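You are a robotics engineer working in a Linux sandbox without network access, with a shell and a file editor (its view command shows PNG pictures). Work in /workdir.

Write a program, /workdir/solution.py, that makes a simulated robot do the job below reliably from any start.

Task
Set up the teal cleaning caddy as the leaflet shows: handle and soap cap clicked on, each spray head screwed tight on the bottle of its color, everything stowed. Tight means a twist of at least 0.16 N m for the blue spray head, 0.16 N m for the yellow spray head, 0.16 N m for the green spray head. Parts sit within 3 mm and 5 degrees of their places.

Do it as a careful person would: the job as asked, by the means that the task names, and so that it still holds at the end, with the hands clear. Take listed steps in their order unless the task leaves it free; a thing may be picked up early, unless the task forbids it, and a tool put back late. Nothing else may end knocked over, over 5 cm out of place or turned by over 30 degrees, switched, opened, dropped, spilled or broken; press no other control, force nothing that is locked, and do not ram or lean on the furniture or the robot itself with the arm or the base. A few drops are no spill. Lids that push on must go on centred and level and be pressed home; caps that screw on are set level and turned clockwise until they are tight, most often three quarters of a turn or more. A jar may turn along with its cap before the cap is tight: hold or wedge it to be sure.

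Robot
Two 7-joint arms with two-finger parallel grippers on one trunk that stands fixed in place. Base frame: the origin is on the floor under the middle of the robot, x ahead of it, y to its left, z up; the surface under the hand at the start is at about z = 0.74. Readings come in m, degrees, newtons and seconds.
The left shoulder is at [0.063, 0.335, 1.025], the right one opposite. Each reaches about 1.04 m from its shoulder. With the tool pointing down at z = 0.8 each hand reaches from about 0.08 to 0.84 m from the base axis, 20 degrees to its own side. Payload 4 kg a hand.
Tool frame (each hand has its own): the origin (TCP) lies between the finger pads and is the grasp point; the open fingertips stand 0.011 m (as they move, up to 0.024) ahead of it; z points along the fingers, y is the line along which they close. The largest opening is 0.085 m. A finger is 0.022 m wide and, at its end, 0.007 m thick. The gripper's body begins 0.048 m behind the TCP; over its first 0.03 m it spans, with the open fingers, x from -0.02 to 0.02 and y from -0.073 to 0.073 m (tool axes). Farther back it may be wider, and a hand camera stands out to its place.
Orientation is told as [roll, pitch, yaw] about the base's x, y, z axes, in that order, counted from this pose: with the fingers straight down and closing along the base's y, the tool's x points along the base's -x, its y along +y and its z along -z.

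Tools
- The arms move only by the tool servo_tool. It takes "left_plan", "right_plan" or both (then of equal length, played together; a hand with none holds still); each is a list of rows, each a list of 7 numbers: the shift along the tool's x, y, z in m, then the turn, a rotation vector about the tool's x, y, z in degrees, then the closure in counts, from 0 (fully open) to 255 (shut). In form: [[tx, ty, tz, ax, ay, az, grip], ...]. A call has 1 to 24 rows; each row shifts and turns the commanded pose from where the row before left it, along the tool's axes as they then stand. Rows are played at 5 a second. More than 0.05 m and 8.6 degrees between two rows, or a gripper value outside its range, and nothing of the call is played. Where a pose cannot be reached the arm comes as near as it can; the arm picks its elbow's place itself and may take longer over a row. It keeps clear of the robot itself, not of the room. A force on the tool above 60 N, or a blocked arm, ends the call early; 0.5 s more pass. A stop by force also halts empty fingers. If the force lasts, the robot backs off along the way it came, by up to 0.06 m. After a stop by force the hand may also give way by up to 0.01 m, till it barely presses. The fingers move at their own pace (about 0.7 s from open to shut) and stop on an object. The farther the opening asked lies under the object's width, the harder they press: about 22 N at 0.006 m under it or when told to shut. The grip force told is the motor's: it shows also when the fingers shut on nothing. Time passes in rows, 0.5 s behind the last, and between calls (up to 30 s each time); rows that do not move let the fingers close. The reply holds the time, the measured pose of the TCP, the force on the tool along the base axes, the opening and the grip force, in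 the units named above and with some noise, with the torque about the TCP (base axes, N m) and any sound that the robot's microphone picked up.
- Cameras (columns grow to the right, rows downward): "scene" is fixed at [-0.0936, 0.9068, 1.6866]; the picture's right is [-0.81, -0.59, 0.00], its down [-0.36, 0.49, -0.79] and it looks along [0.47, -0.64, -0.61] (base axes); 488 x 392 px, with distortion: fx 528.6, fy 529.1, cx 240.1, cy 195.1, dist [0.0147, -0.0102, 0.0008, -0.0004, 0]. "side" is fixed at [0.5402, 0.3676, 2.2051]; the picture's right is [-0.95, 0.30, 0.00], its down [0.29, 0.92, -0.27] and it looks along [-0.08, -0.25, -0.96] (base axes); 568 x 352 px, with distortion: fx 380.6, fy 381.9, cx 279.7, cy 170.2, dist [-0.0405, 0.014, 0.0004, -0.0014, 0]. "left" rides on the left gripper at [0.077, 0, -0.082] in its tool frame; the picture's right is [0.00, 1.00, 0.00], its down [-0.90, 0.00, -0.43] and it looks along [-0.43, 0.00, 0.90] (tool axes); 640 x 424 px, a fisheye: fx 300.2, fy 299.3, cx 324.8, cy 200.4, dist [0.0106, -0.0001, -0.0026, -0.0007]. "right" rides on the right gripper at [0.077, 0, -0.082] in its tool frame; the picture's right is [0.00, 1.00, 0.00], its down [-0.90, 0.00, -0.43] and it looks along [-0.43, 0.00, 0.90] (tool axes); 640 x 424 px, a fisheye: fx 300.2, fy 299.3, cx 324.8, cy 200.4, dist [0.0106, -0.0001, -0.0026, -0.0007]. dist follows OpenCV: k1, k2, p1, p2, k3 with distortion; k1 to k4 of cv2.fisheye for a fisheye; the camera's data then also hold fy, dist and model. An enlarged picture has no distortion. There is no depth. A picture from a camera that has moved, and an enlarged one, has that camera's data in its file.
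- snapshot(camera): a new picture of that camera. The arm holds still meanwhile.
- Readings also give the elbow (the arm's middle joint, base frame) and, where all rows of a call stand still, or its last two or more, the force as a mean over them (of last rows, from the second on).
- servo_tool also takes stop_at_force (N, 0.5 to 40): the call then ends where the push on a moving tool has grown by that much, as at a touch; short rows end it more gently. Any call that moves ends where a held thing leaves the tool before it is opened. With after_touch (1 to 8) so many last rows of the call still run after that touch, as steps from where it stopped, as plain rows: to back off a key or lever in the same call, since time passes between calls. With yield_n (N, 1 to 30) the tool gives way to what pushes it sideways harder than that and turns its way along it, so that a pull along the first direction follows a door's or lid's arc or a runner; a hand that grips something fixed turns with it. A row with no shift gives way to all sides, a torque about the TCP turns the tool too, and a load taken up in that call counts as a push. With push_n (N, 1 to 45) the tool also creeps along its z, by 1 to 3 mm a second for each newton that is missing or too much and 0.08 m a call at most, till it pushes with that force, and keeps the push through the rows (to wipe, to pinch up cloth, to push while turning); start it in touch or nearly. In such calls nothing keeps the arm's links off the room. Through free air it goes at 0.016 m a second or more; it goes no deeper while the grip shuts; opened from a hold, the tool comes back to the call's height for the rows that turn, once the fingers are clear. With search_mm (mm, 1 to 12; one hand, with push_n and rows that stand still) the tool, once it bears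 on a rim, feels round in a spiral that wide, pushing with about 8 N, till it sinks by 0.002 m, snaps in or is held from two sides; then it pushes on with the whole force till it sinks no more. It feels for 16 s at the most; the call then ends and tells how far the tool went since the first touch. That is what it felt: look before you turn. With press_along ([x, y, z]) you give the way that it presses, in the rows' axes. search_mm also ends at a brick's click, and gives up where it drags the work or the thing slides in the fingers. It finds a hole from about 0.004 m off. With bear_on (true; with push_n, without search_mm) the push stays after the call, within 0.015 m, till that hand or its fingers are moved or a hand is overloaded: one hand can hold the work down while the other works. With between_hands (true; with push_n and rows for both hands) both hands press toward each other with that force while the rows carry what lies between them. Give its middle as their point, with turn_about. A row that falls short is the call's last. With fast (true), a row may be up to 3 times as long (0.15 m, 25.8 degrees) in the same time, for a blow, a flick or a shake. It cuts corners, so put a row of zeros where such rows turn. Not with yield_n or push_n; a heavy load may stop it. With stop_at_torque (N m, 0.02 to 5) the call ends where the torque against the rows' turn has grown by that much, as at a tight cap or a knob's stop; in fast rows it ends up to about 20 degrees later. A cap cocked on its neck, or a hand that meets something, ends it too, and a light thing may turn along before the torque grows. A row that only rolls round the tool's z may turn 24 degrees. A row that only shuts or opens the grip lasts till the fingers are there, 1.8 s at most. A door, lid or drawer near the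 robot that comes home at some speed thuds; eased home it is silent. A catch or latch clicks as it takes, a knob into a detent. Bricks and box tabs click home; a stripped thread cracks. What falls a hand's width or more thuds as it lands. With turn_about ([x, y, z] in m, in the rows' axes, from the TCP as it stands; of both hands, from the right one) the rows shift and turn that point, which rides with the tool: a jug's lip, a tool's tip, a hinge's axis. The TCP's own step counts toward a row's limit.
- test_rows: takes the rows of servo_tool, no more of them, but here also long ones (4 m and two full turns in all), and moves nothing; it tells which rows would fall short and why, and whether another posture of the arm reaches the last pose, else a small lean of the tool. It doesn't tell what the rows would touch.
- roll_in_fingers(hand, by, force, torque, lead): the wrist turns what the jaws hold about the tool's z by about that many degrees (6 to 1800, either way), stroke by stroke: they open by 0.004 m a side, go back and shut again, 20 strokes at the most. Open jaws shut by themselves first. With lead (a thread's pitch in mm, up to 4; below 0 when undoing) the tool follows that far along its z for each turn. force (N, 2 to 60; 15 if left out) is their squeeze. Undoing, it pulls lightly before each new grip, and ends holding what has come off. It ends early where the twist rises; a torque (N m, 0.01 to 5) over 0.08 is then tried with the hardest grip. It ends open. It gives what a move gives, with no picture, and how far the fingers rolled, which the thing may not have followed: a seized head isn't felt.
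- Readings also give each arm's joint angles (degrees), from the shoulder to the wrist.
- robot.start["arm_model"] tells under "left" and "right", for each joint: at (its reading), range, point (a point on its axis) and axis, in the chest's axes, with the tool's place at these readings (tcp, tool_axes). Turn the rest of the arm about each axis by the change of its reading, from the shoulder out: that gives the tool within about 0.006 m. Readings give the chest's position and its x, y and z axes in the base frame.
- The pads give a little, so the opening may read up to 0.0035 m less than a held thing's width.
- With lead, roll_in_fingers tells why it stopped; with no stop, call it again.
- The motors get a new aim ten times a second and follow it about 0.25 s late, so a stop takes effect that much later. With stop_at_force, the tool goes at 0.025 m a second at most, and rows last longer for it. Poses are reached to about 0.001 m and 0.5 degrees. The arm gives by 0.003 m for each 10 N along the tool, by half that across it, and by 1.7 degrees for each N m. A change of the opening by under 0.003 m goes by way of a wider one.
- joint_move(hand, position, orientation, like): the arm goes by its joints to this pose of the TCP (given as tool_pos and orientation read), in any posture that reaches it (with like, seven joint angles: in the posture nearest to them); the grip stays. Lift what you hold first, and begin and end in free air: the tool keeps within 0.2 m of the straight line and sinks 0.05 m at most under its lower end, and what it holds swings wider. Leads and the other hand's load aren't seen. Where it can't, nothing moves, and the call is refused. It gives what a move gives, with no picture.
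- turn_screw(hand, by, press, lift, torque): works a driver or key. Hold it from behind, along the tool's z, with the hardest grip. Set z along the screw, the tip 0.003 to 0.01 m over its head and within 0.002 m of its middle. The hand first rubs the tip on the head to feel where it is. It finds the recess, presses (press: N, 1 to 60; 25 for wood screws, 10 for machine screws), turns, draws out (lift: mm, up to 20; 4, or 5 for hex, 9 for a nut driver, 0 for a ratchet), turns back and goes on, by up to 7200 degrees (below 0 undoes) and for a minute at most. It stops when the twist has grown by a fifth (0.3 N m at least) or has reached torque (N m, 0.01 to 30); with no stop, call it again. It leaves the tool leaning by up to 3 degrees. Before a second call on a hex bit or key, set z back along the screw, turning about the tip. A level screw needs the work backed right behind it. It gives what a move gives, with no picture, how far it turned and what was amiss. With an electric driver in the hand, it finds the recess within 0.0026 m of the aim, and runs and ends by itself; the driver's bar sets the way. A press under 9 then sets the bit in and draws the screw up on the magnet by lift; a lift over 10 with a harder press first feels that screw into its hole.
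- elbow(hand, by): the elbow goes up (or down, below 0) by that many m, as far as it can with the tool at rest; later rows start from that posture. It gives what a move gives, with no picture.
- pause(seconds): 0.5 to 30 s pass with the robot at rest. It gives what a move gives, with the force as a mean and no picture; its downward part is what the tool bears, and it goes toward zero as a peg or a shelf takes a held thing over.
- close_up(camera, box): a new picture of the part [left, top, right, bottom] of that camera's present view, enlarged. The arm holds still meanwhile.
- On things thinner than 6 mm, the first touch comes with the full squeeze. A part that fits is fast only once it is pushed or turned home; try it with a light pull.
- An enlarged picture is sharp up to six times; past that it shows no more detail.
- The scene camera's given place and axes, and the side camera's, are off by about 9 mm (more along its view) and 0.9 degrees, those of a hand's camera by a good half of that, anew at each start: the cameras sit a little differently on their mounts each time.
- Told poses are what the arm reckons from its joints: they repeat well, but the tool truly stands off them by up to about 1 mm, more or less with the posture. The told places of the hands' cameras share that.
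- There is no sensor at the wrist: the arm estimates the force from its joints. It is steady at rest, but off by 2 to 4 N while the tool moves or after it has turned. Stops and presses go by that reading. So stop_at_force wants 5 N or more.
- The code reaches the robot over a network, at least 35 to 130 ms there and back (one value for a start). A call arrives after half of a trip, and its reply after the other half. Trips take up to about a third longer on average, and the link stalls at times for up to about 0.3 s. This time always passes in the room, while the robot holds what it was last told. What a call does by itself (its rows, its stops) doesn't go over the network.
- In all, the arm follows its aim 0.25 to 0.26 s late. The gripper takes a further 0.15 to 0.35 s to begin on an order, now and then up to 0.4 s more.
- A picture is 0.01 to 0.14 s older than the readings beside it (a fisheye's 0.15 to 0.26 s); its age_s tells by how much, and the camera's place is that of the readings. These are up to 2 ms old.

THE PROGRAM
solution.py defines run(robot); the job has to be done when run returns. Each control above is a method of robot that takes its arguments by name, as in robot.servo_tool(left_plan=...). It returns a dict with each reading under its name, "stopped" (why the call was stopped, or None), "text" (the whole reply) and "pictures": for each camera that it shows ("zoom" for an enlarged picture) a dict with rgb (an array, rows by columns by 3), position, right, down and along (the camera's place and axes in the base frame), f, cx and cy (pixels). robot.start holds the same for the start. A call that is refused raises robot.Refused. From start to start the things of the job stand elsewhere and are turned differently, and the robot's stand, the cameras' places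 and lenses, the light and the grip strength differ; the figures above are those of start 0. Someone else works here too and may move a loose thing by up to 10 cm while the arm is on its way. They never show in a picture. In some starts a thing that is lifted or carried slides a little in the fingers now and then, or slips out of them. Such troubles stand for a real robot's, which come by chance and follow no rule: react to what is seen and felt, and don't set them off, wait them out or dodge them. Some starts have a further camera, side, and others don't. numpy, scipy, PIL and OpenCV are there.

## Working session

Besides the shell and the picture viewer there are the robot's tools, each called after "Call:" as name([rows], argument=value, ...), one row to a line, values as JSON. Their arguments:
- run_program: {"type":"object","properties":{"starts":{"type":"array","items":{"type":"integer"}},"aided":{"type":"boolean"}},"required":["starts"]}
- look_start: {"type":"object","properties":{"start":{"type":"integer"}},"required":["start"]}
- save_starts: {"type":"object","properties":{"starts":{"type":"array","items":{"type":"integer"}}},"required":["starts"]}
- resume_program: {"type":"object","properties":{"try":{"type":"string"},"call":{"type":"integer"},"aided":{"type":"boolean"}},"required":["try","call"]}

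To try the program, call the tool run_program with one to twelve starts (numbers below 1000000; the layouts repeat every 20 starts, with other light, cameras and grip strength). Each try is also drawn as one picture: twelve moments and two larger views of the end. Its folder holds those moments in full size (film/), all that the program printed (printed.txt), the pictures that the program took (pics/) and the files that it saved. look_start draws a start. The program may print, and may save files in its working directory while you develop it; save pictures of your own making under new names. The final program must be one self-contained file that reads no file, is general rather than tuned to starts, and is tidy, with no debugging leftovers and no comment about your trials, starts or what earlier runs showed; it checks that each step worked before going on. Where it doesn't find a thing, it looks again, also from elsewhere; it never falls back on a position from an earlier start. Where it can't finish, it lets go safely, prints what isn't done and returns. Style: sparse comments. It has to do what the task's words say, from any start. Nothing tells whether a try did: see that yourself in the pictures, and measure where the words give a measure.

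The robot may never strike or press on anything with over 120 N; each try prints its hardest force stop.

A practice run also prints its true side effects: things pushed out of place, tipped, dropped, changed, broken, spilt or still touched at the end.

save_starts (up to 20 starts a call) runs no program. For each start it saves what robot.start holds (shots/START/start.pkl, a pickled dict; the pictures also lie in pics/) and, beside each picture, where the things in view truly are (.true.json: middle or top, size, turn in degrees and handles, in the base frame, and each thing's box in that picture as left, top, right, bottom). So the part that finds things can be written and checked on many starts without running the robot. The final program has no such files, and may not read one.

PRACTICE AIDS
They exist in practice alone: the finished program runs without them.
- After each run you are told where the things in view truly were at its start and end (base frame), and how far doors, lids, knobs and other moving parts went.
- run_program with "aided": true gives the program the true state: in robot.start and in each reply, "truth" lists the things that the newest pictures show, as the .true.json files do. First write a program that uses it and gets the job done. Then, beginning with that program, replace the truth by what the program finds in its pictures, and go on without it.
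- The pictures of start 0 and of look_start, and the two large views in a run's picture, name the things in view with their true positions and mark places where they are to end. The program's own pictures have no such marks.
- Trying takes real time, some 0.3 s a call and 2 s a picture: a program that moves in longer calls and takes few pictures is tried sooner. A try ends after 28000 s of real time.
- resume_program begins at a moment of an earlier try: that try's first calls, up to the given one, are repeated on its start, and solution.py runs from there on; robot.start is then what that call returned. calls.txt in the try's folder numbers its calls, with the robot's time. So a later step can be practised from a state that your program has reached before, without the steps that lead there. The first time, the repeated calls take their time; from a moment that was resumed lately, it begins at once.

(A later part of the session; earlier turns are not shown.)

```bash
cd /workdir && cat src/a_shapes.py src/b_vision.py
```

```text
"""Sets up the cleaning caddy as its leaflet shows.

Everything on the table is modelled as a few convex, coloured pieces. The same models serve to find
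things in the hand cameras' pictures, to measure them, and to keep the hands and their loads clear.
"""
import collections
import contextlib
import functools
import itertools

import cv2
import numpy as np
from scipy.spatial import ConvexHull, cKDTree
from scipy.spatial.transform import Rotation

TABLE = 0.74
UP = np.array([0.0, 0.0, 1.0])
norm, inv = np.linalg.norm, np.linalg.inv


# ---------------------------------------------------------------- poses (4 x 4, metres and degrees)

def frame(position=(0, 0, 0), turn=(0, 0, 0)):
    pose = np.eye(4)
    pose[:3, :3] = Rotation.from_rotvec(turn, degrees=True).as_matrix()
    pose[:3, 3] = position
    return pose


def spin(angle):
    return frame(turn=(0, 0, angle))


def raised(pose, by):
    return frame(UP * by) @ pose


def turned(pose, turn, about):
    return frame(about, turn) @ frame(-np.asarray(about)) @ pose


def carry(pose, points):
    return points @ pose[:3, :3].T + pose[:3, 3]


def turn_of(pose):
    return Rotation.from_matrix(pose[:3, :3]).as_rotvec(degrees=True)


def unit(v):
    return v / (norm(v, axis=-1, keepdims=True) + 1e-12)


def bearing_of(v):
    return np.degrees(np.arctan2(v[1], v[0]))


def angle_between(a, b):
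    return np.degrees(np.arccos(np.clip(unit(a) @ unit(b), -1, 1)))


def wrap(angle):
    return (angle + 180) % 360 - 180


def lean_of(pose):
    return angle_between(pose[:3, 2], UP)


def lean_and_yaw(pose):
    lean = unit(np.cross(UP, pose[:3, 2])) * lean_of(pose)
    return lean, bearing_of((frame(turn=-lean) @ pose)[:, 0])


def gap(a, b):
    return norm(a[:3, 3] - b[:3, 3]), norm(turn_of(inv(a) @ b))


DOWN = frame(turn=(0, 180, 0))


# ---------------------------------------------------------------- shapes (given in mm)

def lathe(*rings, at=(0, 0), sides=28):
    around = np.linspace(0, 2 * np.pi, sides, endpoint=False)
    return [(at[0] + r * np.cos(a), at[1] + r * np.sin(a), z) for z, r in rings for a in around]


def block(x, y, z, bevel=0):
    spans = [(-s, s) if np.isscalar(s) else s for s in (x, y, z)]
    inset = [[(lo + bevel * (i != k), hi - bevel * (i != k)) for i, (lo, hi) in enumerate(spans)] for k in range(3)]
    return list({corner for box in inset for corner in itertools.product(*box)})


def plate(half, *outline):
    return [(x, y, z) for x, z in outline for y in (-half, half)]


def mirrored(corners, axis=0):
    return [tuple(-v if i == axis else v for i, v in enumerate(c)) for c in corners]


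class Piece:
    """A convex piece. A rough one hides and blocks things, but its outline isn't measured."""

    def __init__(self, colour, corners, rough=False):
        self.colour, self.rough = colour, rough
        self.corners = np.array(corners, float) / 1000
        self.hull = ConvexHull(self.corners)
        planes = np.unique(self.hull.equations.round(7), axis=0)
        self.normals, self.offsets = planes[:, :3], planes[:, 3]
        self.low, self.high = self.corners.min(0), self.corners.max(0)

    def distance(self, points):
        return (points @ self.normals.T + self.offsets).max(1)

    def hit(self, origin, rays):
        slope = rays @ self.normals.T
        with np.errstate(divide="ignore", invalid="ignore"):
            along = -(self.normals @ origin + self.offsets) / slope
        enter = np.where(slope < 0, along, 0).max(1)
        leave = np.where(slope > 0, along, np.inf).min(1)
        return np.where(enter < leave, enter, np.inf)

    def scatter(self, spacing, rng):
        facets = self.corners[self.hull.simplices]
        area = norm(np.cross(facets[:, 1] - facets[:, 0], facets[:, 2] - facets[:, 0]), axis=1) / 2
        pick = rng.choice(len(area), int(area.sum() / spacing ** 2) + 60, p=area / area.sum())
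        return np.einsum("ij,ijk->ik", rng.dirichlet([1, 1, 1], len(pick)), facets[pick]), self.hull.equations[pick, :3]


class Shape:
    """Pieces, and points spread over their outside. The shape repeats after a turn by repeat degrees about
    its z (0 if it is round). Marks are the rims of dark openings in a level face."""

    def __init__(self, *pieces, repeat=0, spacing=0.004, marks=None, flat=False):
        self.pieces, self.repeat, self.marks, self.flat = pieces, repeat, marks, flat
        self.corners = np.concatenate([p.corners for p in pieces])
        self.middle = (self.corners.min(0) + self.corners.max(0)) / 2
        self.radius = norm(self.corners - self.middle, axis=1).max()
        self.top = self.corners[:, 2].max()
        rng = np.random.default_rng(0)
        points, normals = zip(*[p.scatter(spacing, rng) for p in pieces])
        owner = np.concatenate([np.full(len(p), i) for i, p in enumerate(points)])
        points, normals = np.concatenate(points), np.concatenate(normals)
        outside = rng.permutation(np.flatnonzero(self.distance(points + 0.001 * normals) > 0.0003))
        self.points, self.normals, self.owner = points[outside], normals[outside], owner[outside]
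        self.skin = np.concatenate([self.points, self.corners])
        colours = np.array([p.colour for p in pieces])[self.owner]
        self.patches = {c: np.flatnonzero(colours == c) for c in sorted(set(colours) - {"any"})}

    def distance(self, points):
        return np.min([p.distance(points) for p in self.pieces], axis=0)


ROUND_WELLS = {"blue bottle": (-82, 47, 28), "yellow bottle": (0, 47, 28), "green bottle": (82, 47, 28),
               "soap": (16, -50, 19.5), "bag roll": (63, -50, 18.5), "brush": (108, -50, 15.5)}
SQUARE_WELLS = {"dryer box": (-90, -50, 36.5, 16.5), "eraser": (-30, -50, 13.5, 26.5), "handle": (0, 0, 131, 3.4)}
DECK, FLOOR = 0.040, 0.004


def well_rims():
    """Points on the wells' rims, and the way from each into its well."""
    points, inward = [], []
    for x, y, r in ROUND_WELLS.values():
        for a in np.linspace(0, 2 * np.pi, int(r * 1.4), endpoint=False):
            points.append((x + r * np.cos(a), y + r * np.sin(a)))
            inward.append((-np.cos(a), -np.sin(a), 0))
    for x, y, w, h in SQUARE_WELLS.values():
        for nx, ny in ((0, 1), (0, -1), (1, 0), (-1, 0)):
            for t in np.linspace(-0.85, 0.85, int((w if ny else h) / 3.5)):
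                points.append((x + w * (nx + abs(ny) * t), y + h * (ny + abs(nx) * t)))
                inward.append((-nx, -ny, 0))
    return np.c_[np.array(points) / 1000, np.full(len(points), DECK)], np.array(inward)


def caddy_shape():
    side = block(125, (87, 90), (50, 60), 1) + block(125, (86, 89), (0, 5), 1)
    end = block((132, 135), 80, (50, 60), 1) + block((131, 134), 80, (0, 5), 1)
    posts = [Piece("teal", lathe((0, 6), (60, 6), at=(x, y), sides=8), True) for x in (-128, 128) for y in (-83, 83)]
    walls = [Piece("teal", c) for c in (side, mirrored(side, 1), end, mirrored(end))]
    return Shape(*walls, *posts, Piece("teal", block(132, 87, (0, 39.9))), repeat=360, spacing=0.008,
                 marks=well_rims())


def handle_shape():
    foot = plate(2, (129, 0), (131, 5), (131, 56), (128, 60), (75, 98))
    neck = plate(2, (75, 98), (69, 106), (67, 114))
    post = plate(2, (44, 114), (67, 114), (62, 148), (58, 156), (48, 161), (44, 161))
    return Shape(Piece("teal", foot + mirrored(foot)), Piece("teal", neck + mirrored(neck)), Piece("teal", post),
                 Piece("teal", mirrored(post)), Piece("teal", block(48, 7, (142, 161), 2.5)), repeat=180,
                 spacing=0.006, flat=True)


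def bottle_shape(colour):
    return Shape(Piece("white", lathe((0, 24), (2, 26), (40, 26))), Piece(colour, lathe((40, 26.3), (53.5, 26.3))),
                 Piece("white", lathe((53.5, 26.3), (72.7, 26.3))), Piece(colour, lathe((72.7, 26.3), (86.3, 26.3))),
                 Piece("white", lathe((86.3, 26), (93, 26), (101, 23.5), (118, 13.5))),
                 Piece("white", lathe((118, 13.5), (136, 13.5))))


def head_shape(colour):
    """The origin is the middle of the collar's lower rim; the nozzle points along -x."""
    hood = plate(9.7, (-41, 38), (-41, 55), (-38, 56), (3, 59.8), (24, 57.2), (27, 54.5), (26, 51), (14, 35), (-16, 35))
    hood += plate(8.3, (-38, 57.3), (3, 61), (23, 58.5))
    return Shape(Piece(colour, lathe((0, 17), (17, 17), (19, 15))),
                 Piece(colour, plate(9.7, (-13, 19), (13, 19), (14, 35), (-16, 35))), Piece(colour, hood),
                 Piece("white", block((-53, -41), 6.5, (40, 53), 1.5)),
                 Piece("white", plate(5.5, (-34, 37), (-25, 37), (-29, 10), (-39, -12), (-43, -11)), True),
                 Piece("any", lathe((0, 2), sides=6) + lathe((-100, 2), at=(-6, 0), sides=6), True), repeat=360)


def box_shape():
    band, oval = block(32, (14.9, 15.8), (3, 22)), np.multiply(lathe((100, 1), (100.8, 1)), (24, 7.3, 1))
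    return Shape(Piece("purple", block(35, 15, (0, 100), 0.4)),
                 *[Piece("white", c, True) for c in (band, mirrored(band, 1), oval)], repeat=180)


def stand_shape():
    post = block(15, (109, 125), (0, 120))
    return Shape(*[Piece("wood", c, True) for c in (block(45, 125, (0, 8)), block(20, 125, (112, 119.5)), post,
                                                    mirrored(post, 1))], spacing=0.012)


def leaflet_shape():
    """A leaning board on a prop. It is known by its white foot and the bare table around that."""
    def board(low, high):
        return [(x, -94 + 0.466 * z + d, z) for x in (-210, 210) for z in (low, high) for d in (0, 4)]

    beside = block((215, 265), (-110, -40), (0, 0.1))
    bare = [Piece("table", c, True) for c in (block(210, (-112, -97), (0, 0.1)), beside, mirrored(beside))]
    return Shape(Piece("white", board(0, 80)), Piece("any", board(80, 265) + block(205, (-85, 96), (0, 1)), True),
                 *bare, repeat=360, spacing=0.012, flat=True)


COLOURS = ("blue", "yellow", "green")
HOLLOW = ("caddy", "stand", "holder", "soap", *[f"{c} bottle" for c in COLOURS])
SHAPES = {
    "caddy": caddy_shape(),
    "leaflet": leaflet_shape(),
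    "handle": handle_shape(),
    **{f"{c} head": head_shape(c) for c in COLOURS},
    **{f"{c} bottle": bottle_shape(c) for c in COLOURS},
    "dryer box": box_shape(),
    "soap": Shape(Piece("orange", lathe((0, 16), (2, 18), (29, 18))), Piece("cream", lathe((29, 18.3), (69, 18.3))),
                  Piece("orange", lathe((69, 18), (76, 18), (81, 16), (90, 9))),
                  Piece("orange", lathe((90, 9), (101, 9), (102, 8)))),
    "bag roll": Shape(Piece("black", lathe((0, 14.5), (2.5, 17), (31, 17))),
                      Piece("white", lathe((31, 17.3), (62, 17.3))),
                      Piece("black", lathe((62, 16.8), (92, 16.8), (95, 14)))),
    "eraser": Shape(Piece("white", block(12, 25, (0, 95), 1.7)), repeat=180),
    "brush": Shape(Piece("wood", lathe((0, 12.5), (2, 14), (38, 14), (52, 11))),
                   Piece("wood", lathe((52, 11), (66, 17), (76, 17))),
                   Piece("bristle", lathe((76, 15), (98, 17.2)), True)),
    "soap cap": Shape(Piece("brown", lathe((0, 13), (18.5, 13), (20, 11.5))), spacing=0.0025),
    "stand": stand_shape(),
    "holder": Shape(Piece("wood", block(80, 32, (0, 5.5)), True), Piece("wood", block(80, 14, (0, 36)), True),
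                    spacing=0.012),
}


def finger_reach(width):
    """How far the fingertips stand ahead of the TCP."""
    return np.sqrt(0.0575 ** 2 - (min(width, 0.09) / 2 - 0.0055) ** 2) - 0.033


@functools.lru_cache(maxsize=None)
def gripper_shape(opening, whole=True):
    """The hand in its tool frame, open by that many mm: the whole of it, or what its own camera sees."""
    h, tip = opening / 2, 1000 * finger_reach(opening / 1000)
    corner = [(6 + 5 * np.sin(a), 5 - 5 * np.cos(a)) for a in np.linspace(0, np.pi / 2, 5)] + [(11, 37)]
    pad = [(x, y, tip - behind) for y in (h, h + 7) for w, behind in corner for x in (-w, w)]
    back = block(7, (h + 7, h + 7.5), (tip - 6, tip - 5)) + block(7, (h + 3, h + 17), (tip - 38, tip - 37))
    knuckle = block(14, (h + 1, h + 18), (tip - 40, tip - 38)) + block(10, (h + 22, h + 32), (tip - 56, tip - 45))
    link = block(20, (h + 2, h + 14), (tip - 50, tip - 39)) + block(20, (7, 20), (-82, -72))
    outer = block(10, (h + 20, h + 32), (tip - 56, tip - 50)) + block(10, (30, 62 + h / 7), (-92, -62 - h / 2))
    finger = [(pad, False), (back, True), (knuckle, True), (link, True), (outer, True)]
    body = [block(20, 38, (-80, -63)) + block(37, 42, (-140, -85)), lathe((-140, 46), (-340, 46), sides=10),
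            block((78, 104), 19, (-116, -86)), block((40, 85), 14, (-150, -110))]
    return Shape(*[Piece("black", c, rough) for corners, rough in finger for c in (corners, mirrored(corners, 1))],
                 *[Piece("black", c, True) for c in (body if whole else body[:1])], spacing=0.007)


class Thing:
    def __init__(self, name, pose, shape=None):
        self.name, self.pose, self.shape = name, pose, shape or SHAPES[name]

    @property
    def place(self):
        return self.pose[:3, 3]

    @property
    def middle(self):
        return carry(self.pose, self.shape.middle)

    @property
    def tilt(self):
        return lean_of(self.pose)


def cast(origin, targets, things):
    """The first piece on each ray from origin through targets, with its distance and its thing."""
    rays = unit(targets - origin)
    depth = np.full(len(rays), np.inf)
    pieces, owners = np.full(len(rays), None), np.full(len(rays), None)
    for thing in things:
        to = thing.middle - origin
        near = np.flatnonzero(norm(to - np.maximum(rays @ to, 0)[:, None] * rays, axis=1) < thing.shape.radius)
        if len(near):
            start, local = carry(inv(thing.pose), origin), rays[near] @ thing.pose[:3, :3]
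            for piece in thing.shape.pieces:
                along = piece.hit(start, local)
                first = along < depth[near]
                depth[near[first]], pieces[near[first]], owners[near[first]] = along[first], piece, thing
    return depth, pieces, owners


def clearance(points, things, enough):
    """The least distance from the points to the things and to the table, up to enough."""
    least = min(enough, points[:, 2].min() - TABLE)
    for thing in things:
        near = points[norm(points - thing.middle, axis=1) < thing.shape.radius + enough]
        if len(near):
            near = carry(inv(thing.pose), near)
            for piece in thing.shape.pieces:
                close = near[((near > piece.low - enough) & (near < piece.high + enough)).all(1)]
                if len(close):
                    least = min(least, piece.distance(close).min())
    return least


# ---------------------------------------------------------------- pictures

CAMERA = np.array([0.077, 0.0, -0.082])
LENS = frame(CAMERA, (0, -25.5, 0)) @ spin(90)
MOUNT_SLACK = (0.005, 0.005, 0.005, 0.4, 0.4, 0.4)
TONE_AXES = np.array([[1 / 3, 1 / 3, 1 / 3], [1, -1, 0], [0, 1, -1]], np.float32)
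TONE_SLACK = np.array([0.15, 0.04, 0.04], np.float32)
< truncated lines 339-570 >
...tenate, (rows, offsets, weights))
        step = np.zeros(len(total))
        for scale in np.geomspace(2 * span, max(0.4, span / 5), 6):
            weighted = rows.T * (weights / (1 + ((offsets - rows @ step) / scale) ** 2))
            step = np.linalg.solve(weighted @ rows + np.eye(len(total)), weighted @ offsets - total)
        total += step
        moves = [frame(s[:3], s[3:]) for s in (step * spread).reshape(-1, 6)]
        for thing, pivot, move in zip(loose, frames, moves):
            thing.pose = pivot @ move @ inv(pivot) @ thing.pose
        for hand, move in zip(hands, moves[len(loose):]):
            hand.mount = frame(CAMERA) @ move @ frame(-CAMERA) @ hand.mount


def find_mount(views):
    """A first measure of a camera's mount, from where the open fingers show in its pictures."""
    view, light = views[0], np.max([v.tone[..., 0] for v in views], axis=0)
    points, outward, _ = outline(view, view.gripper, [])
    shifts = np.array(list(itertools.product(np.linspace(-0.021, 0.021, 29), repeat=3)))
    moved = points[::2] - (shifts @ view.tool[:3, :3].T)[:, None]
    within, beyond = (view.sample(light, view.project(moved + k * outward[::2])) for k in (-0.0012, 0.0012))
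    view.hand.mount = frame(shifts[np.clip(beyond - within, -0.6, 0.6).mean(1).argmax()])
    adjust(views, {}, [], (3, 3, 2), [view.hand])


def match(shape, poses, views, masks, count, lenient=False, doubt=0.04):
    """How well the pictures' colours fit the shape at each of the poses; if lenient, only those that show.
    The more doubt, the more of the shape has to show."""
    turns, shifts = poses[:, :3, :3].transpose(0, 2, 1).astype(np.float32), poses[:, None, :3, 3].astype(np.float32)
    scores, shares = [], []
    for colour, patch in shape.patches.items():
        patch = patch[:max(5, count // len(shape.patches))]
        points = shape.points[patch].astype(np.float32) @ turns + shifts
        normals = shape.normals[patch].astype(np.float32) @ turns
        sums = np.zeros((2, 2, len(poses)))
        for view, mask in zip(views, masks):
            back = view.camera[:3, 3].astype(np.float32) - points
            distance = np.sqrt(np.einsum("ijk,ijk->ij", back, back))
            facing = np.einsum("ijk,ijk->ij", back, normals) / distance
            probes = [(0, facing > 0.15)] + ([(1, abs(facing) < 0.3)] if count > 20 and not shape.flat else [])
            for beside, used in probes:
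                which, far = np.nonzero(used)[0], distance[used]
                pixels = view.project(points[used] + normals[used] * (beside * (0.004 + 0.008 * far[:, None])))
                framed = view.framed(pixels)
                u, v = (pixels[framed] + 0.5).astype(int).T
                weight = mask[colour][v, u] * np.minimum(0.4 / far[framed], 1) ** 2
                if "depth" in mask:
                    weight *= far[framed] < mask["depth"][v, u]
                if lenient and not beside:
                    weight *= np.minimum(2 * facing[used][framed], 1) ** 3
                for total, values in zip(sums[beside], (weight * view.likeness(colour)[v, u], weight)):
                    total += np.bincount(which[framed], values, len(poses))
        unseen = doubt * len(patch) * (0.1 if lenient else 1)
        minor = "depth" in masks[0] and colour in PALE and len(shape.patches) > 1
        within, around = (sums[:, 0] + [[0.4 * unseen * minor], [0]]) / (sums[:, 1] + unseen)
        scores.append(0.03 + within * (1 - 0.8 * around))
        shares.append(sums[0, 1] / len(patch) * len(shape.patches[colour]) ** 0.5 + 1e-6 if lenient else 1 - 0.6 * minor)
    return np.exp(np.average(np.log(scores), 0, shares))


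def hiding(view, thing, others):
    """Those of the others that stand between the camera and a good part of the thing."""
    points = carry(thing.pose, thing.shape.points[:60])
    eye = view.camera[:3, 3]
    depth, _, owners = cast(eye, points, others)
    ahead = owners[depth < norm(points - eye, axis=1) - 0.002]
    return [t for t in others if (ahead == t).sum() > 3]


def agreement(thing, views, others):
    """The share of the thing's outline that shows where it should, and the points in it. Edges that run
    along a shift would fit anyway, so the worst direction counts most."""
    _, offsets, clear, gain = map(np.concatenate, zip(*[edges(view, thing, others, 2) for view in views]))
    found = np.minimum(2 * clear, 1) * np.exp(-(offsets / 1.1) ** 2)
    overall = found.sum() / (len(found) + 15)
    weights = (DIRECTIONS @ unit(gain).T) ** 4
    return np.sqrt(overall * ((weights @ found + 5 * overall) / (weights.sum(1) + 5)).min()), len(found)


def support(thing, views, others, lenient=True):
    """How well the pictures bear the thing out where it is thought to be, from 0 to 1, and on how many points."""
    outlines, count = agreement(thing, views, others)
    masks = [view.witness(thing.shape.patches, hiding(view, thing, others)) for view in views]
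    colours, share = match(thing.shape, thing.pose[None], views, masks, 300, lenient)[0], 0.25 if lenient else 0.5
    support.parts = outlines, colours
    return outlines ** (1 - share) * colours ** share, count


def resting(thing):
    """The freedom of a thing that stands on something level, or lies anyhow."""
    if thing.tilt > 1:
        return frame(thing.middle), (0.01, 0.01, 0.0015, 2, 2, 10)
    return frame(thing.place), (0.01, 0.01, 0.0005, 0.02, 0.02, 10 if thing.shape.repeat else 0.01)


def unbound(thing):
    return thing.pose @ frame(thing.shape.middle), (0.005, 0.005, 0.005, 6, 6, 6 if thing.shape.repeat else 0.01)


def placed(stance, spots):
    poses = np.tile(np.eye(4), (len(spots), 1, 1))
    poses[:, :3, :3] = Rotation.from_rotvec(spots[:, 2:] * UP, degrees=True).as_matrix()
    poses[:, :2, 3] = spots[:, :2]
    return poses @ stance


def search(name, stance, area, views, others):
    """Seeks a thing in the area (x from, x to, y from, y to). Gives the best find and its support."""
    shape = SHAPES[name]
    step = np.clip(shape.radius / 9, 0.005, 0.014)
    repeat = shape.repeat
    yaws = np.arange(-120, -59, 5) if name == "leaflet" else np.arange(0, repeat, 15) if repeat else [0]
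    grid = np.array(np.meshgrid(np.arange(*area[:2], step), np.arange(*area[2:], step))).reshape(2, -1).T
    for other in others:
        middles = np.c_[grid, np.full(len(grid), carry(stance, shape.middle)[2])]
        grid = grid[other.shape.distance(carry(inv(other.pose), middles)) > 0.005 if other.name != "stand" else ...]
    spots = np.c_[np.repeat(grid, len(yaws), axis=0), np.tile(yaws, len(grid))]
    masks = [view.witness(shape.patches, others) for view in views]

    def best(spots, count, keep):
        scores = np.concatenate([match(shape, placed(stance, spots[i:i + 5000]), views, masks, count)
                                 for i in range(0, len(spots), 5000)])
        order = np.argsort(-scores)[:keep]
        return spots[order], scores[order]

    finds = [(None, 0)]
    if not len(spots):
        return finds[0]
    for count, keep in ((np.clip(2500000 // len(spots), 12, 60), 4000), (75, 700), (200, 400)):
        spots, scores = best(spots, count, keep)
    rng, top = np.random.default_rng(0), scores[0]
    for attempt in range(int(0.4 / shape.radius) + 6):
        if not len(spots) or scores[0] < max(0.5 * top, 0.1) or (attempt > 1 and max(s for _, s in finds) > 0.62):
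            break
        spot = spots[0]
        for width in (1, 0.5, 0.25):
            nearby = spot + rng.normal(size=(60, 3)) * (step, step, 10 * bool(repeat)) * width
            spot = best(np.r_[[spot], nearby], 240, 1)[0][0]
        for flip in (0, 180) if name == "caddy" else (0,):
            thing = Thing(name, frame((*spot[:2], 0), (0, 0, spot[2] + flip)) @ stance)
            adjust(views, {thing: resting(thing)}, others, (8, 4, 3, 2))
            finds.append((thing, support(thing, views, others, False)[0]))
        turn = abs((spots[:, 2] - spots[0, 2] + repeat / 2) % max(repeat, 1) - repeat / 2)
        apart = (norm(spots[:, :2] - spots[0, :2], axis=1) > 3 * step) | (turn > 25)
        spots, scores = spots[apart], scores[apart]
    search.all = finds[1:]
    return max(finds, key=lambda find: find[1])


def tumbled(shape, area, views, masks, count, rng):
    """Random poses, each with a point of the shape at a spot where the pictures show that point's colour."""
    steps = [np.arange(low, high, 0.007) for low, high in (area[:2], area[2:], (TABLE + 0.007, TABLE + 0.17))]
    spots = np.stack(np.meshgrid(*steps), -1).reshape(-1, 3).astype(np.float32)
    sums = {colour: np.zeros((2, len(spots))) for colour in shape.patches}
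    for view, mask in zip(views, masks):
        pixels = view.project(spots)
        framed = view.framed(pixels)
        u, v = (pixels[framed] + 0.5).astype(int).T
        visible = norm(spots[framed] - view.camera[:3, 3], axis=1) < mask["depth"][v, u]
        for colour, total in sums.items():
            total[:, framed] += visible * mask[colour][v, u] * [view.likeness(colour)[v, u], np.ones(len(u))]
    poses = np.tile(np.eye(4), (len(sums), count // len(sums), 1, 1))
    for batch, (colour, (shown, seen)) in zip(poses, sums.items()):
        odds = (shown / (seen + 1)) ** 6 + 1e-20
        batch[:, :3, :3] = Rotation.from_quat(rng.normal(size=(len(batch), 4))).as_matrix()
        points = shape.points[rng.choice(shape.patches[colour], len(batch))]
        batch[:, :3, 3] = rng.choice(spots, len(batch), p=odds / odds.sum()) - np.einsum("ijk,ik->ij", batch[:, :3, :3], points)
    return poses.reshape(-1, 4, 4)


def search_fallen(name, area, views, others):
    """Seeks a thing that may lie anyhow, also on others. Gives the best find and its support."""
    shape, rng = SHAPES[name], np.random.default_rng(0)
    masks = [view.sight(shape.patches, others) for view in views]
    bulk = np.concatenate([piece.corners for piece in shape.pieces if piece.colour != "any"])

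    def rate(poses, count):
        poses[:, 2, 3] -= np.minimum((poses[:, 2, :3] @ bulk.T).min(1) + poses[:, 2, 3] - TABLE, 0)
        return np.concatenate([match(shape, batch, views, masks, count, doubt=0.25)
                               for batch in np.array_split(poses, len(poses) // 5000 + 1)])

    def jostled(poses, size):
        moves = np.tile(np.eye(4), (len(poses), 1, 1))
        scale = size * rng.uniform(0.2, 1.5, (len(poses), 1))
        moves[:, :3, :3] = Rotation.from_rotvec(rng.normal(size=(len(poses), 3)) * scale, degrees=True).as_matrix()
        moves[:, :3, 3] = rng.normal(size=(len(poses), 3)) * scale * 0.0005
        return poses @ frame(shape.middle) @ moves @ frame(-shape.middle)

    def distinct(poses, scores, count):
        poses = poses[np.argsort(-scores)]
        traits = np.c_[poses[:, :3] @ np.r_[shape.middle, 1] / 0.03, 1.5 * poses[:, :3, 2], poses[:, :3, 0] * bool(shape.repeat)]
        return poses[np.sort(np.unique(traits.round(), axis=0, return_index=True)[1])[:count]]

    def fitted(pose):
        thing = Thing(name, pose)
        for spans in ((7, 4, 3), (3, 2, 2)):
            adjust(views, {thing: unbound(thing)}, others, spans)
        floating = clearance(carry(thing.pose, shape.skin), others, 0.01) > 0.006
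        sunk = clearance(carry(thing.pose, bulk), [t for t in others if t.name not in HOLLOW], 0.01) < -0.006
        colours = match(shape, thing.pose[None], views, masks, 300)[0]
        return thing, np.sqrt(agreement(thing, views, others)[0] * colours) * (0.8 if floating or sunk else 1)

    poses = tumbled(shape, area, views, masks, 30000, rng)
    scores = rate(poses, 40)
    for keep, count, size in ((800, 60, 14), (300, 90, 10), (120, 150, 6), (40, 240, 3)):
        poses = distinct(poses, scores, keep)
        for _ in range(4):
            brood = np.concatenate([poses, jostled(np.tile(poses, (9, 1, 1)), size)])
            rated = rate(brood, count).reshape(10, -1)
            poses, scores = brood[rated.argmax(0) * len(poses) + np.arange(len(poses))], rated.max(0)
    poses = distinct(poses, scores, 12)
    poses, best = [*poses, *poses[:3] @ turned(np.eye(4), (180, 0, 0), shape.middle)], (None, 0)
    for size in (5, 3, 0):
        best = max([best, *map(fitted, poses)], key=lambda find: find[1])
        poses = jostled(np.tile(best[0].pose, (5, 1, 1)), size) if best[1] > 0.25 else []
    return best


def slide_of(load, before, view, others):
    """How far a held thing has slid out of the fingers since the earlier picture; 4 mm if it can't be seen."""
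    twin, places, scores = Thing(load.name, load.pose), [], []
    for last, picture, things in ((view, before, []), (before, view, others)):
        twin.pose = picture.tool @ inv(last.tool) @ twin.pose
        adjust([picture], {twin: (picture.tool @ frame(UP * 0.012), (0.004, 0.0003, 0.004, 0.2, 4, 0.2))}, things, (5, 3, 2))
        places.append(carry(inv(picture.tool), twin.middle)[2])
        scores.append(agreement(twin, [picture], things)[0])
    return places[1] - places[0] if scores[1] > 0.3 * scores[0] else 0.004


def fit_held(load, pads, views, others):
    """Measures a held thing that may have slid or turned between the pads; the last view is from the side."""
    slides = itertools.product(np.linspace(-0.012, 0.012, 9), np.linspace(-0.009, 0.024, 12), range(-60, 61, 4))
    poses = pads @ np.array([frame((x, 0, z), (0, turn, 0)) for x, z, turn in slides]) @ inv(pads) @ load.pose
    scores = match(load.shape, poses, views, [view.witness(load.shape.patches, []) for view in views], 200, True)
    twins = [Thing(load.name, pose) for pose in (load.pose, *poses[np.argsort(-scores)[:15:3]])]
    for twin in twins:
        adjust(views[-1:], {twin: (pads, (0.004, 0.0001, 0.004, 0.1, 5, 0.1))}, others, (7, 3))
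        adjust(views, {twin: (pads, (0.002, 0.0002, 0.002, 0.3, 2, 0.3))}, others, (3, 2, 2))
    score, best = max(((support(twin, views, others)[0], twin) for twin in twins), key=lambda find: find[0])
    return best.pose, score


def find_table(views):
    """The table's top, as a thin slab."""
    cell, origin = 0.01, np.array([0.1, -1.1])
    grid = np.stack(np.meshgrid(np.arange(120), np.arange(220)), -1) * cell + origin
    points = np.concatenate([grid, np.full(grid.shape[:2] + (1,), TABLE)], -1)
    seen = total = 0
    for view in views:
        pixels = view.project(points)
        weight = view.framed(pixels) * (1 - view.sample(view.covered(view.gripper).astype(np.float32), pixels))
        weight /= norm(points - view.camera[:3, 3], axis=2) ** 2
        seen, total = seen + weight * view.sample(view.likeness("table"), pixels), total + weight
    mask = cv2.morphologyEx((seen > 0.55 * total + 0.2).astype(np.uint8), cv2.MORPH_OPEN, np.ones((5, 5), np.uint8))
    corners = cv2.boxPoints(cv2.minAreaRect(cv2.findNonZero(mask))) * cell + origin
    slab = Piece("any", [(1000 * x, 1000 * y, z) for x, y in corners for z in (-1, 0)], True)
    return Thing("table", frame(UP * TABLE), Shape(slab, spacing=0.03))
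```

```bash
cd /workdir && sed -n 1,245p src/b_vision.py
```

```text
# ---------------------------------------------------------------- pictures

CAMERA = np.array([0.077, 0.0, -0.082])
LENS = frame(CAMERA, (0, -25.5, 0)) @ spin(90)
MOUNT_SLACK = (0.005, 0.005, 0.005, 0.4, 0.4, 0.4)
TONE_AXES = np.array([[1 / 3, 1 / 3, 1 / 3], [1, -1, 0], [0, 1, -1]], np.float32)
TONE_SLACK = np.array([0.15, 0.04, 0.04], np.float32)
TONES = {  # ranges of lightness, red over green and green over blue, as logarithms relative to the table
    "table": ((-0.4, 0.4), (-0.015, 0.015), (-0.03, 0.03)),
    "teal": ((-1.4, 0.0), (-1.6, -0.42), (-0.24, -0.08)),
    "blue": ((-1.1, 0.0), (-0.8, -0.25), (-0.9, -0.42)),
    "yellow": ((-0.9, 0.2), (0.0, 0.17), (0.45, 1.8)),
    "green": ((-1.2, 0.1), (-0.9, -0.3), (0.18, 0.9)),
    "purple": ((-0.8, 0.3), (0.0, 0.2), (-0.75, -0.33)),
    "orange": ((-1.1, 0.0), (0.24, 0.5), (0.22, 0.8)),
    "cream": ((-0.5, 0.2), (-0.05, 0.03), (0.09, 0.2)),
    "bristle": ((-0.8, 0.15), (-0.04, 0.03), (0.1, 0.27)),
    "wood": ((-0.9, -0.15), (0.08, 0.15), (0.1, 0.21)),
    "white": ((-0.35, 0.8), (-0.17, -0.06), (-0.21, -0.08)),
    "black": ((-3.0, -0.75), (-0.17, -0.03), (-0.21, -0.02)),
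    "brown": ((-1.6, -0.56), (0.03, 0.11), (-0.15, -0.005)),
}
ROOM_COLOURS, PALE = ("white", "black", "brown", "wood"), ("white", "cream", "bristle")
DIRECTIONS = unit(np.array(list(itertools.product(range(-2, 3), range(-2, 3), range(2))), float))


class View:
    """One picture of a hand's camera. The mount is the camera's correction, in the tool frame."""

    def __init__(self, picture, hand):
        self.lens, self.hand, self.tool = picture, hand, hand.pose.copy()
        self.gripper = Thing("gripper", self.tool, gripper_shape(round(hand.width * 1000), False))
        self.image = cv2.GaussianBlur(picture["rgb"].astype(np.float32), (0, 0), 0.7)
        self.maps, self.off_table = {}, np.zeros(self.image.shape[:2], bool)
        if hand.table is None:
            hand.table = self.table_colour()
        self.tone = np.log((self.image + 10) / hand.table) @ TONE_AXES.T

    def table_colour(self):
        x, y = np.meshgrid(np.arange(0.35, 0.8, 0.012), np.arange(-0.6, 0.6, 0.012))
        spots = self.project(np.c_[x.ravel(), y.ravel(), np.full(x.size, TABLE)])
        seen = np.log(self.sample(self.image, spots[self.framed(spots)]) + 10)
        usual = np.median(seen, axis=0)
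        for share in (0.5, 0.25):
            usual = np.median(seen[np.argsort(norm(seen - usual, axis=1))[:int(len(seen) * share) + 1]], axis=0)
        return np.exp(usual)

    @property
    def camera(self):
        return self.tool @ self.hand.mount @ LENS

    def project(self, points):
        local = carry(inv(self.camera).astype(points.dtype), points)
        x, y, z = local[..., 0], local[..., 1], local[..., 2]
        r = np.hypot(x, y) + 1e-9
        angle = np.arctan2(r, z)
        a2 = np.minimum(angle * angle, 2)
        k1, k2, k3, k4 = map(float, self.lens["dist"])
        scale = angle * (1 + a2 * (k1 + a2 * (k2 + a2 * (k3 + a2 * k4)))) / r
        return np.stack([self.lens["f"] * scale * x + self.lens["cx"], self.lens["fy"] * scale * y + self.lens["cy"]], -1)

    def framed(self, spots, margin=2):
        height, width = self.image.shape[:2]
        u, v = spots[..., 0], spots[..., 1]
        within = (u - self.lens["cx"]) ** 2 + (v - self.lens["cy"]) ** 2 < (1.11 * self.lens["f"] - margin) ** 2
        return within & (u > margin) & (v > margin) & (u < width - 1 - margin) & (v < height - 1 - margin)

    @staticmethod
    def sample(image, spots):
        grid = spots.astype(np.float32).reshape(len(spots), -1, 2)
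        values = cv2.remap(image, grid[..., 0], grid[..., 1], cv2.INTER_LINEAR, borderMode=cv2.BORDER_REPLICATE)
        return values.reshape(spots.shape[:-1] + image.shape[2:])

    def likeness(self, colour):
        """For each pixel, how well it has that colour, from 0 to 1."""
        if colour not in self.maps:
            low, high = np.array(TONES[colour], np.float32).T
            off = np.maximum(low - self.tone, self.tone - high).clip(0) / TONE_SLACK
            self.maps[colour] = np.exp(-0.5 * (off * off).sum(-1)).astype(np.float32)
        return self.maps[colour]

    def covered(self, thing):
        mask = np.zeros(self.image.shape[:2], np.uint8)
        eye = self.camera
        for i, piece in enumerate(thing.shape.pieces):
            points = carry(thing.pose, np.r_[piece.corners, thing.shape.points[thing.shape.owner == i]])
            points = points[unit(points - eye[:3, 3]) @ eye[:3, 2] > 0.25]
            if len(points) > 2 and piece.colour != "table":
                cv2.fillConvexPoly(mask, cv2.convexHull(self.project(points).round().astype(np.int32)), 1)
        return cv2.dilate(mask, np.ones((3, 3), np.uint8)).astype(bool)

    def witness(self, colours, things):
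        """For each colour, how much each pixel counts. Where a known thing shows, only a colour that it
        hasn't tells anything: that something stands before it. Any thing's shade may look brown."""
        weights = {colour: (~self.covered(self.gripper)).astype(np.float32) for colour in colours}
        for mask, own in [(self.off_table, ROOM_COLOURS)] + [(self.covered(t), t.shape.patches) for t in things]:
            for colour, weight in weights.items():
                weight[mask] *= 0 if colour in (*own, "brown") else self.likeness(colour)[mask]
        return weights

    def sight(self, colours, things):
        """The like for a thing that may lie on the others, with how far each pixel sees."""
        lens, (height, width) = self.lens, self.image.shape[:2]
        matrix = np.array([[lens["f"], 0, lens["cx"]], [0, lens["fy"], lens["cy"]], [0, 0, 1]])
        pixels = np.stack(np.meshgrid(np.arange(0.5, width, 2), np.arange(0.5, height, 2)), -1)
        flat = cv2.fisheye.undistortPoints(pixels.reshape(1, -1, 2), matrix, np.array(lens["dist"], float))[0]
        depth, _, owners = cast(self.camera[:3, 3], carry(self.camera, np.c_[flat, np.ones(len(flat))]), things)

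        def spread(values):
            return cv2.resize(values.reshape(pixels.shape[:2]).astype(np.float32), (width, height), interpolation=0)

        weights = self.witness(colours, [])
        for colour, weight in weights.items():
            alike = [owners == t for t in things if colour in (*t.shape.patches, "brown")]
            weight *= 1 - cv2.dilate(spread(np.any([owners == self, *alike], axis=0)), np.ones((5, 5)))
        return {**weights, "depth": spread(depth) + 0.003}


def outline(view, thing, others):
    """Points on the thing's visible colour edges, the way out of each, and the colour within."""
    eye = view.camera[:3, 3]
    scene = [thing, *others] + ([] if thing is view.gripper else [view.gripper])
    points, outward, sources = [], [], []
    for piece in thing.shape.pieces:
        corners = carry(thing.pose, piece.corners)
        ahead = unit(corners.mean(0) - eye)
        rays = corners - eye
        if piece.rough or (rays @ ahead).min() < 0.01:
            continue
        across = unit(np.cross(ahead, (0.31, 0.53, 0.79)))
        flat = rays @ np.c_[across, np.cross(ahead, across)] / (rays @ ahead)[:, None]
        ring = cv2.convexHull(flat.astype(np.float32), returnPoints=False).ravel()
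        ring = np.r_[ring, ring[0]]
        run = np.r_[0, np.cumsum(norm(np.diff(flat[ring], axis=0), axis=1))]
        at = np.arange(0.003, run[-1], max(2.5 / view.lens["f"], run[-1] / 120))
        i = np.searchsorted(run, at) - 1
        a, b = corners[ring[i]], corners[ring[i + 1]]
        p = a + (b - a) * ((at - run[i]) / (run[i + 1] - run[i]))[:, None]
        points.append(p)
        outward.append(side_of(p - eye, b - a, p - corners.mean(0)))
        sources += [piece] * len(p)
    if not points:
        return np.zeros((0, 3)), np.zeros((0, 3)), np.array([])
    points, outward = np.concatenate(points), np.concatenate(outward)
    step = outward * (1.2 / view.lens["f"] * norm(points - eye, axis=1))[:, None]
    depth, hits, owners = cast(eye, np.r_[points - step, points + 1.5 * step], scene)
    keep = np.array([within is own and (beyond is None or beyond.colour not in (own.colour, "any"))
                     for own, within, beyond in zip(sources, hits, hits[len(points):])])
    colours = np.array([s.colour for s in sources], object)
    if thing.shape.marks:  # at a graze the glossy walls mirror the table; their tops show light against the deck
        behind = depth.reshape(2, -1) - norm(points - eye, axis=1)
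        lip = (hits[:len(points)] == sources) & (owners[len(points):] == thing) & (behind[1] > 0.012)
        keep = (keep | lip) & (behind[0] > -5 * norm(step, axis=1))
        colours[lip] = "rim"
    points, outward, colours = points[keep], outward[keep], colours[keep]
    if thing.shape.marks:
        rim, inward = carry(thing.pose, thing.shape.marks[0]), thing.shape.marks[1] @ thing.pose[:3, :3].T
        depth, _, owners = cast(eye, np.r_[rim - 0.001 * inward, rim + 0.002 * inward], scene)
        free = ((owners == thing) & (depth > np.tile(norm(rim - eye, axis=1), 2) - 0.003)).reshape(2, -1).all(0)
        keep = free & ((unit(eye - rim) * inward).sum(1) < 0.03)
        points = np.r_[points, rim[keep]]
        outward = np.r_[outward, side_of(rim - eye, np.cross(inward, thing.pose[:3, 2]), inward)[keep]]
        colours = np.r_[colours, ["rim"] * keep.sum()]
    return points, outward, colours


def side_of(rays, tangents, toward):
    n = unit(np.cross(rays, tangents))
    return n * np.sign((n * toward).sum(1))[:, None]


def edges(view, thing, others, span):
    """Seeks the outline's edges within span pixels. Gives the points, how many pixels each edge lies
    outside its point, how clear it is, and the pixels that it moves for each metre of the point.
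    Pixels count less close up, where the models are coarser than the picture."""
    points, outward, colours = outline(view, thing, others)
    spots = view.project(points)
    keep = view.framed(spots, 4)
    if keep.sum() < 8:
        return np.zeros((0, 3)), np.zeros(0), np.zeros(0), np.zeros((0, 3))
    points, outward, colours, spots = points[keep], outward[keep], colours[keep], spots[keep]
    tangent = unit(view.project(points + 1e-5 * np.cross(outward, unit(points - view.camera[:3, 3]))) - spots)
    across = tangent[:, ::-1] * (1, -1)
    gain = ((view.project(points + 1e-5 * outward) - spots) * across).sum(1) / 1e-5
    across *= np.sign(gain)[:, None]
    steps = np.arange(-span - 6, span + 6.1, 0.5)
    lines = spots[:, None] + steps[:, None] * across[:, None]
    shades = sum(view.sample(view.image, lines + t * tangent[:, None]) for t in (-0.8, 0, 0.8)) / 3 / view.hand.table
    change = np.zeros(lines.shape[:2])
    change[:, 1:-1] = norm((shades[:, 2:] - shades[:, :-2]) @ TONE_AXES.T * (0.5, 1, 1), axis=2)
    fitting = (np.roll(shades, 2, 1).sum(2) > np.roll(shades, -2, 1).sum(2)).astype(float)
    for colour in set(colours) - {"rim"}:
        like = view.sample(view.likeness(colour), lines[colours == colour])
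        within = np.maximum(np.roll(like, 3, 1), np.roll(like, 5, 1))
        fitting[colours == colour] = within * (1 - 0.9 * np.minimum(np.roll(like, -3, 1), np.roll(like, -5, 1)))
    peak = (change >= np.roll(change, 1, 1)) & (change >= np.roll(change, -1, 1))
    clear = change ** 2 / (change ** 2 + 0.025 ** 2) * (0.15 + 0.85 * fitting)
    rows, centre = np.arange(len(points)), np.zeros(len(points))
    if span > 3:
        shifts = np.array([s for s in itertools.product(np.arange(-span, span + 0.1), repeat=2) if norm(s) <= span])
        ridge = cv2.GaussianBlur(clear * peak * (1 + change), (9, 1), 2)
        votes = ridge[rows, np.rint(2 * (shifts @ across.T - steps[0])).astype(int)].mean(1)
        centre = across @ shifts[np.argmax(votes * (1 - 0.1 * (norm(shifts, axis=1) / span) ** 2))]
    apart = abs(steps - centre[:, None])
    merit = clear * peak * np.sqrt(change) * np.exp(-0.5 * (apart / min(span, 2.5)) ** 2) * (apart < 3.4)
    best = merit.argmax(1).clip(1, len(steps) - 2)
    a, b, c = (change[rows, best + k] for k in (-1, 0, 1))
    offsets = steps[best] + 0.25 * np.clip((a - c) / np.minimum(a - 2 * b + c, -1e-9), -1, 1)
    doubt = np.hypot(1, 0.0004 * gain)
    return points, offsets / doubt, clear[rows, best] * (merit[rows, best] > 0), outward * (abs(gain) / doubt)[:, None]


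def adjust(views, loose, fixed, spans=(7, 3, 2, 2), hands=()):
    """Fits the models to the edges. loose maps each thing to a frame and how far it may shift (m) and turn
    (degrees) in it. The camera mounts of the given hands are fitted too, held by their finger pads."""
    frames = [pivot for pivot, _ in loose.values()]
    spread = np.concatenate([s for _, s in loose.values()] + [MOUNT_SLACK for _ in hands])
    total = np.zeros(len(spread))

    def levers(pivot, points, gain):
        return np.c_[gain @ pivot[:3, :3], np.radians(np.cross(points - pivot[:3, 3], gain) @ pivot[:3, :3])]

    for span in spans:
        rows, offsets, weights = [], [], []
        for view in views:
            for k, thing in enumerate([*loose, *([view.gripper] if hands else [])]):
                own = thing is view.gripper
                others = [] if own else [t for t in (*loose, *fixed) if t is not thing]
                points, offset, clear, gain = edges(view, thing, others, span * (3 if own and span > 3 else 1))
                row = np.zeros((len(points), len(total)))
                if not own:
                    row[:, 6 * k:6 * k + 6] = levers(frames[k], points, gain)
                if view.hand in hands:
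                    m = 6 * (len(loose) + hands.index(view.hand))
                    row[:, m:m + 6] = -levers(view.tool @ frame(CAMERA), points, gain)
                rows.append(row * spread)
                offsets.append(offset)
                weights.append(clear / (0.2 ** 2 * (len(points) + 30)))
        rows, offsets, weights = map(np.concatenate, (rows, offsets, weights))
        step = np.zeros(len(total))
        for scale in np.geomspace(2 * span, max(0.4, span / 5), 6):
            weighted = rows.T * (weights / (1 + ((offsets - rows @ step) / scale) ** 2))
            step = np.linalg.solve(weighted @ rows + np.eye(len(total)), weighted @ offsets - total)
```

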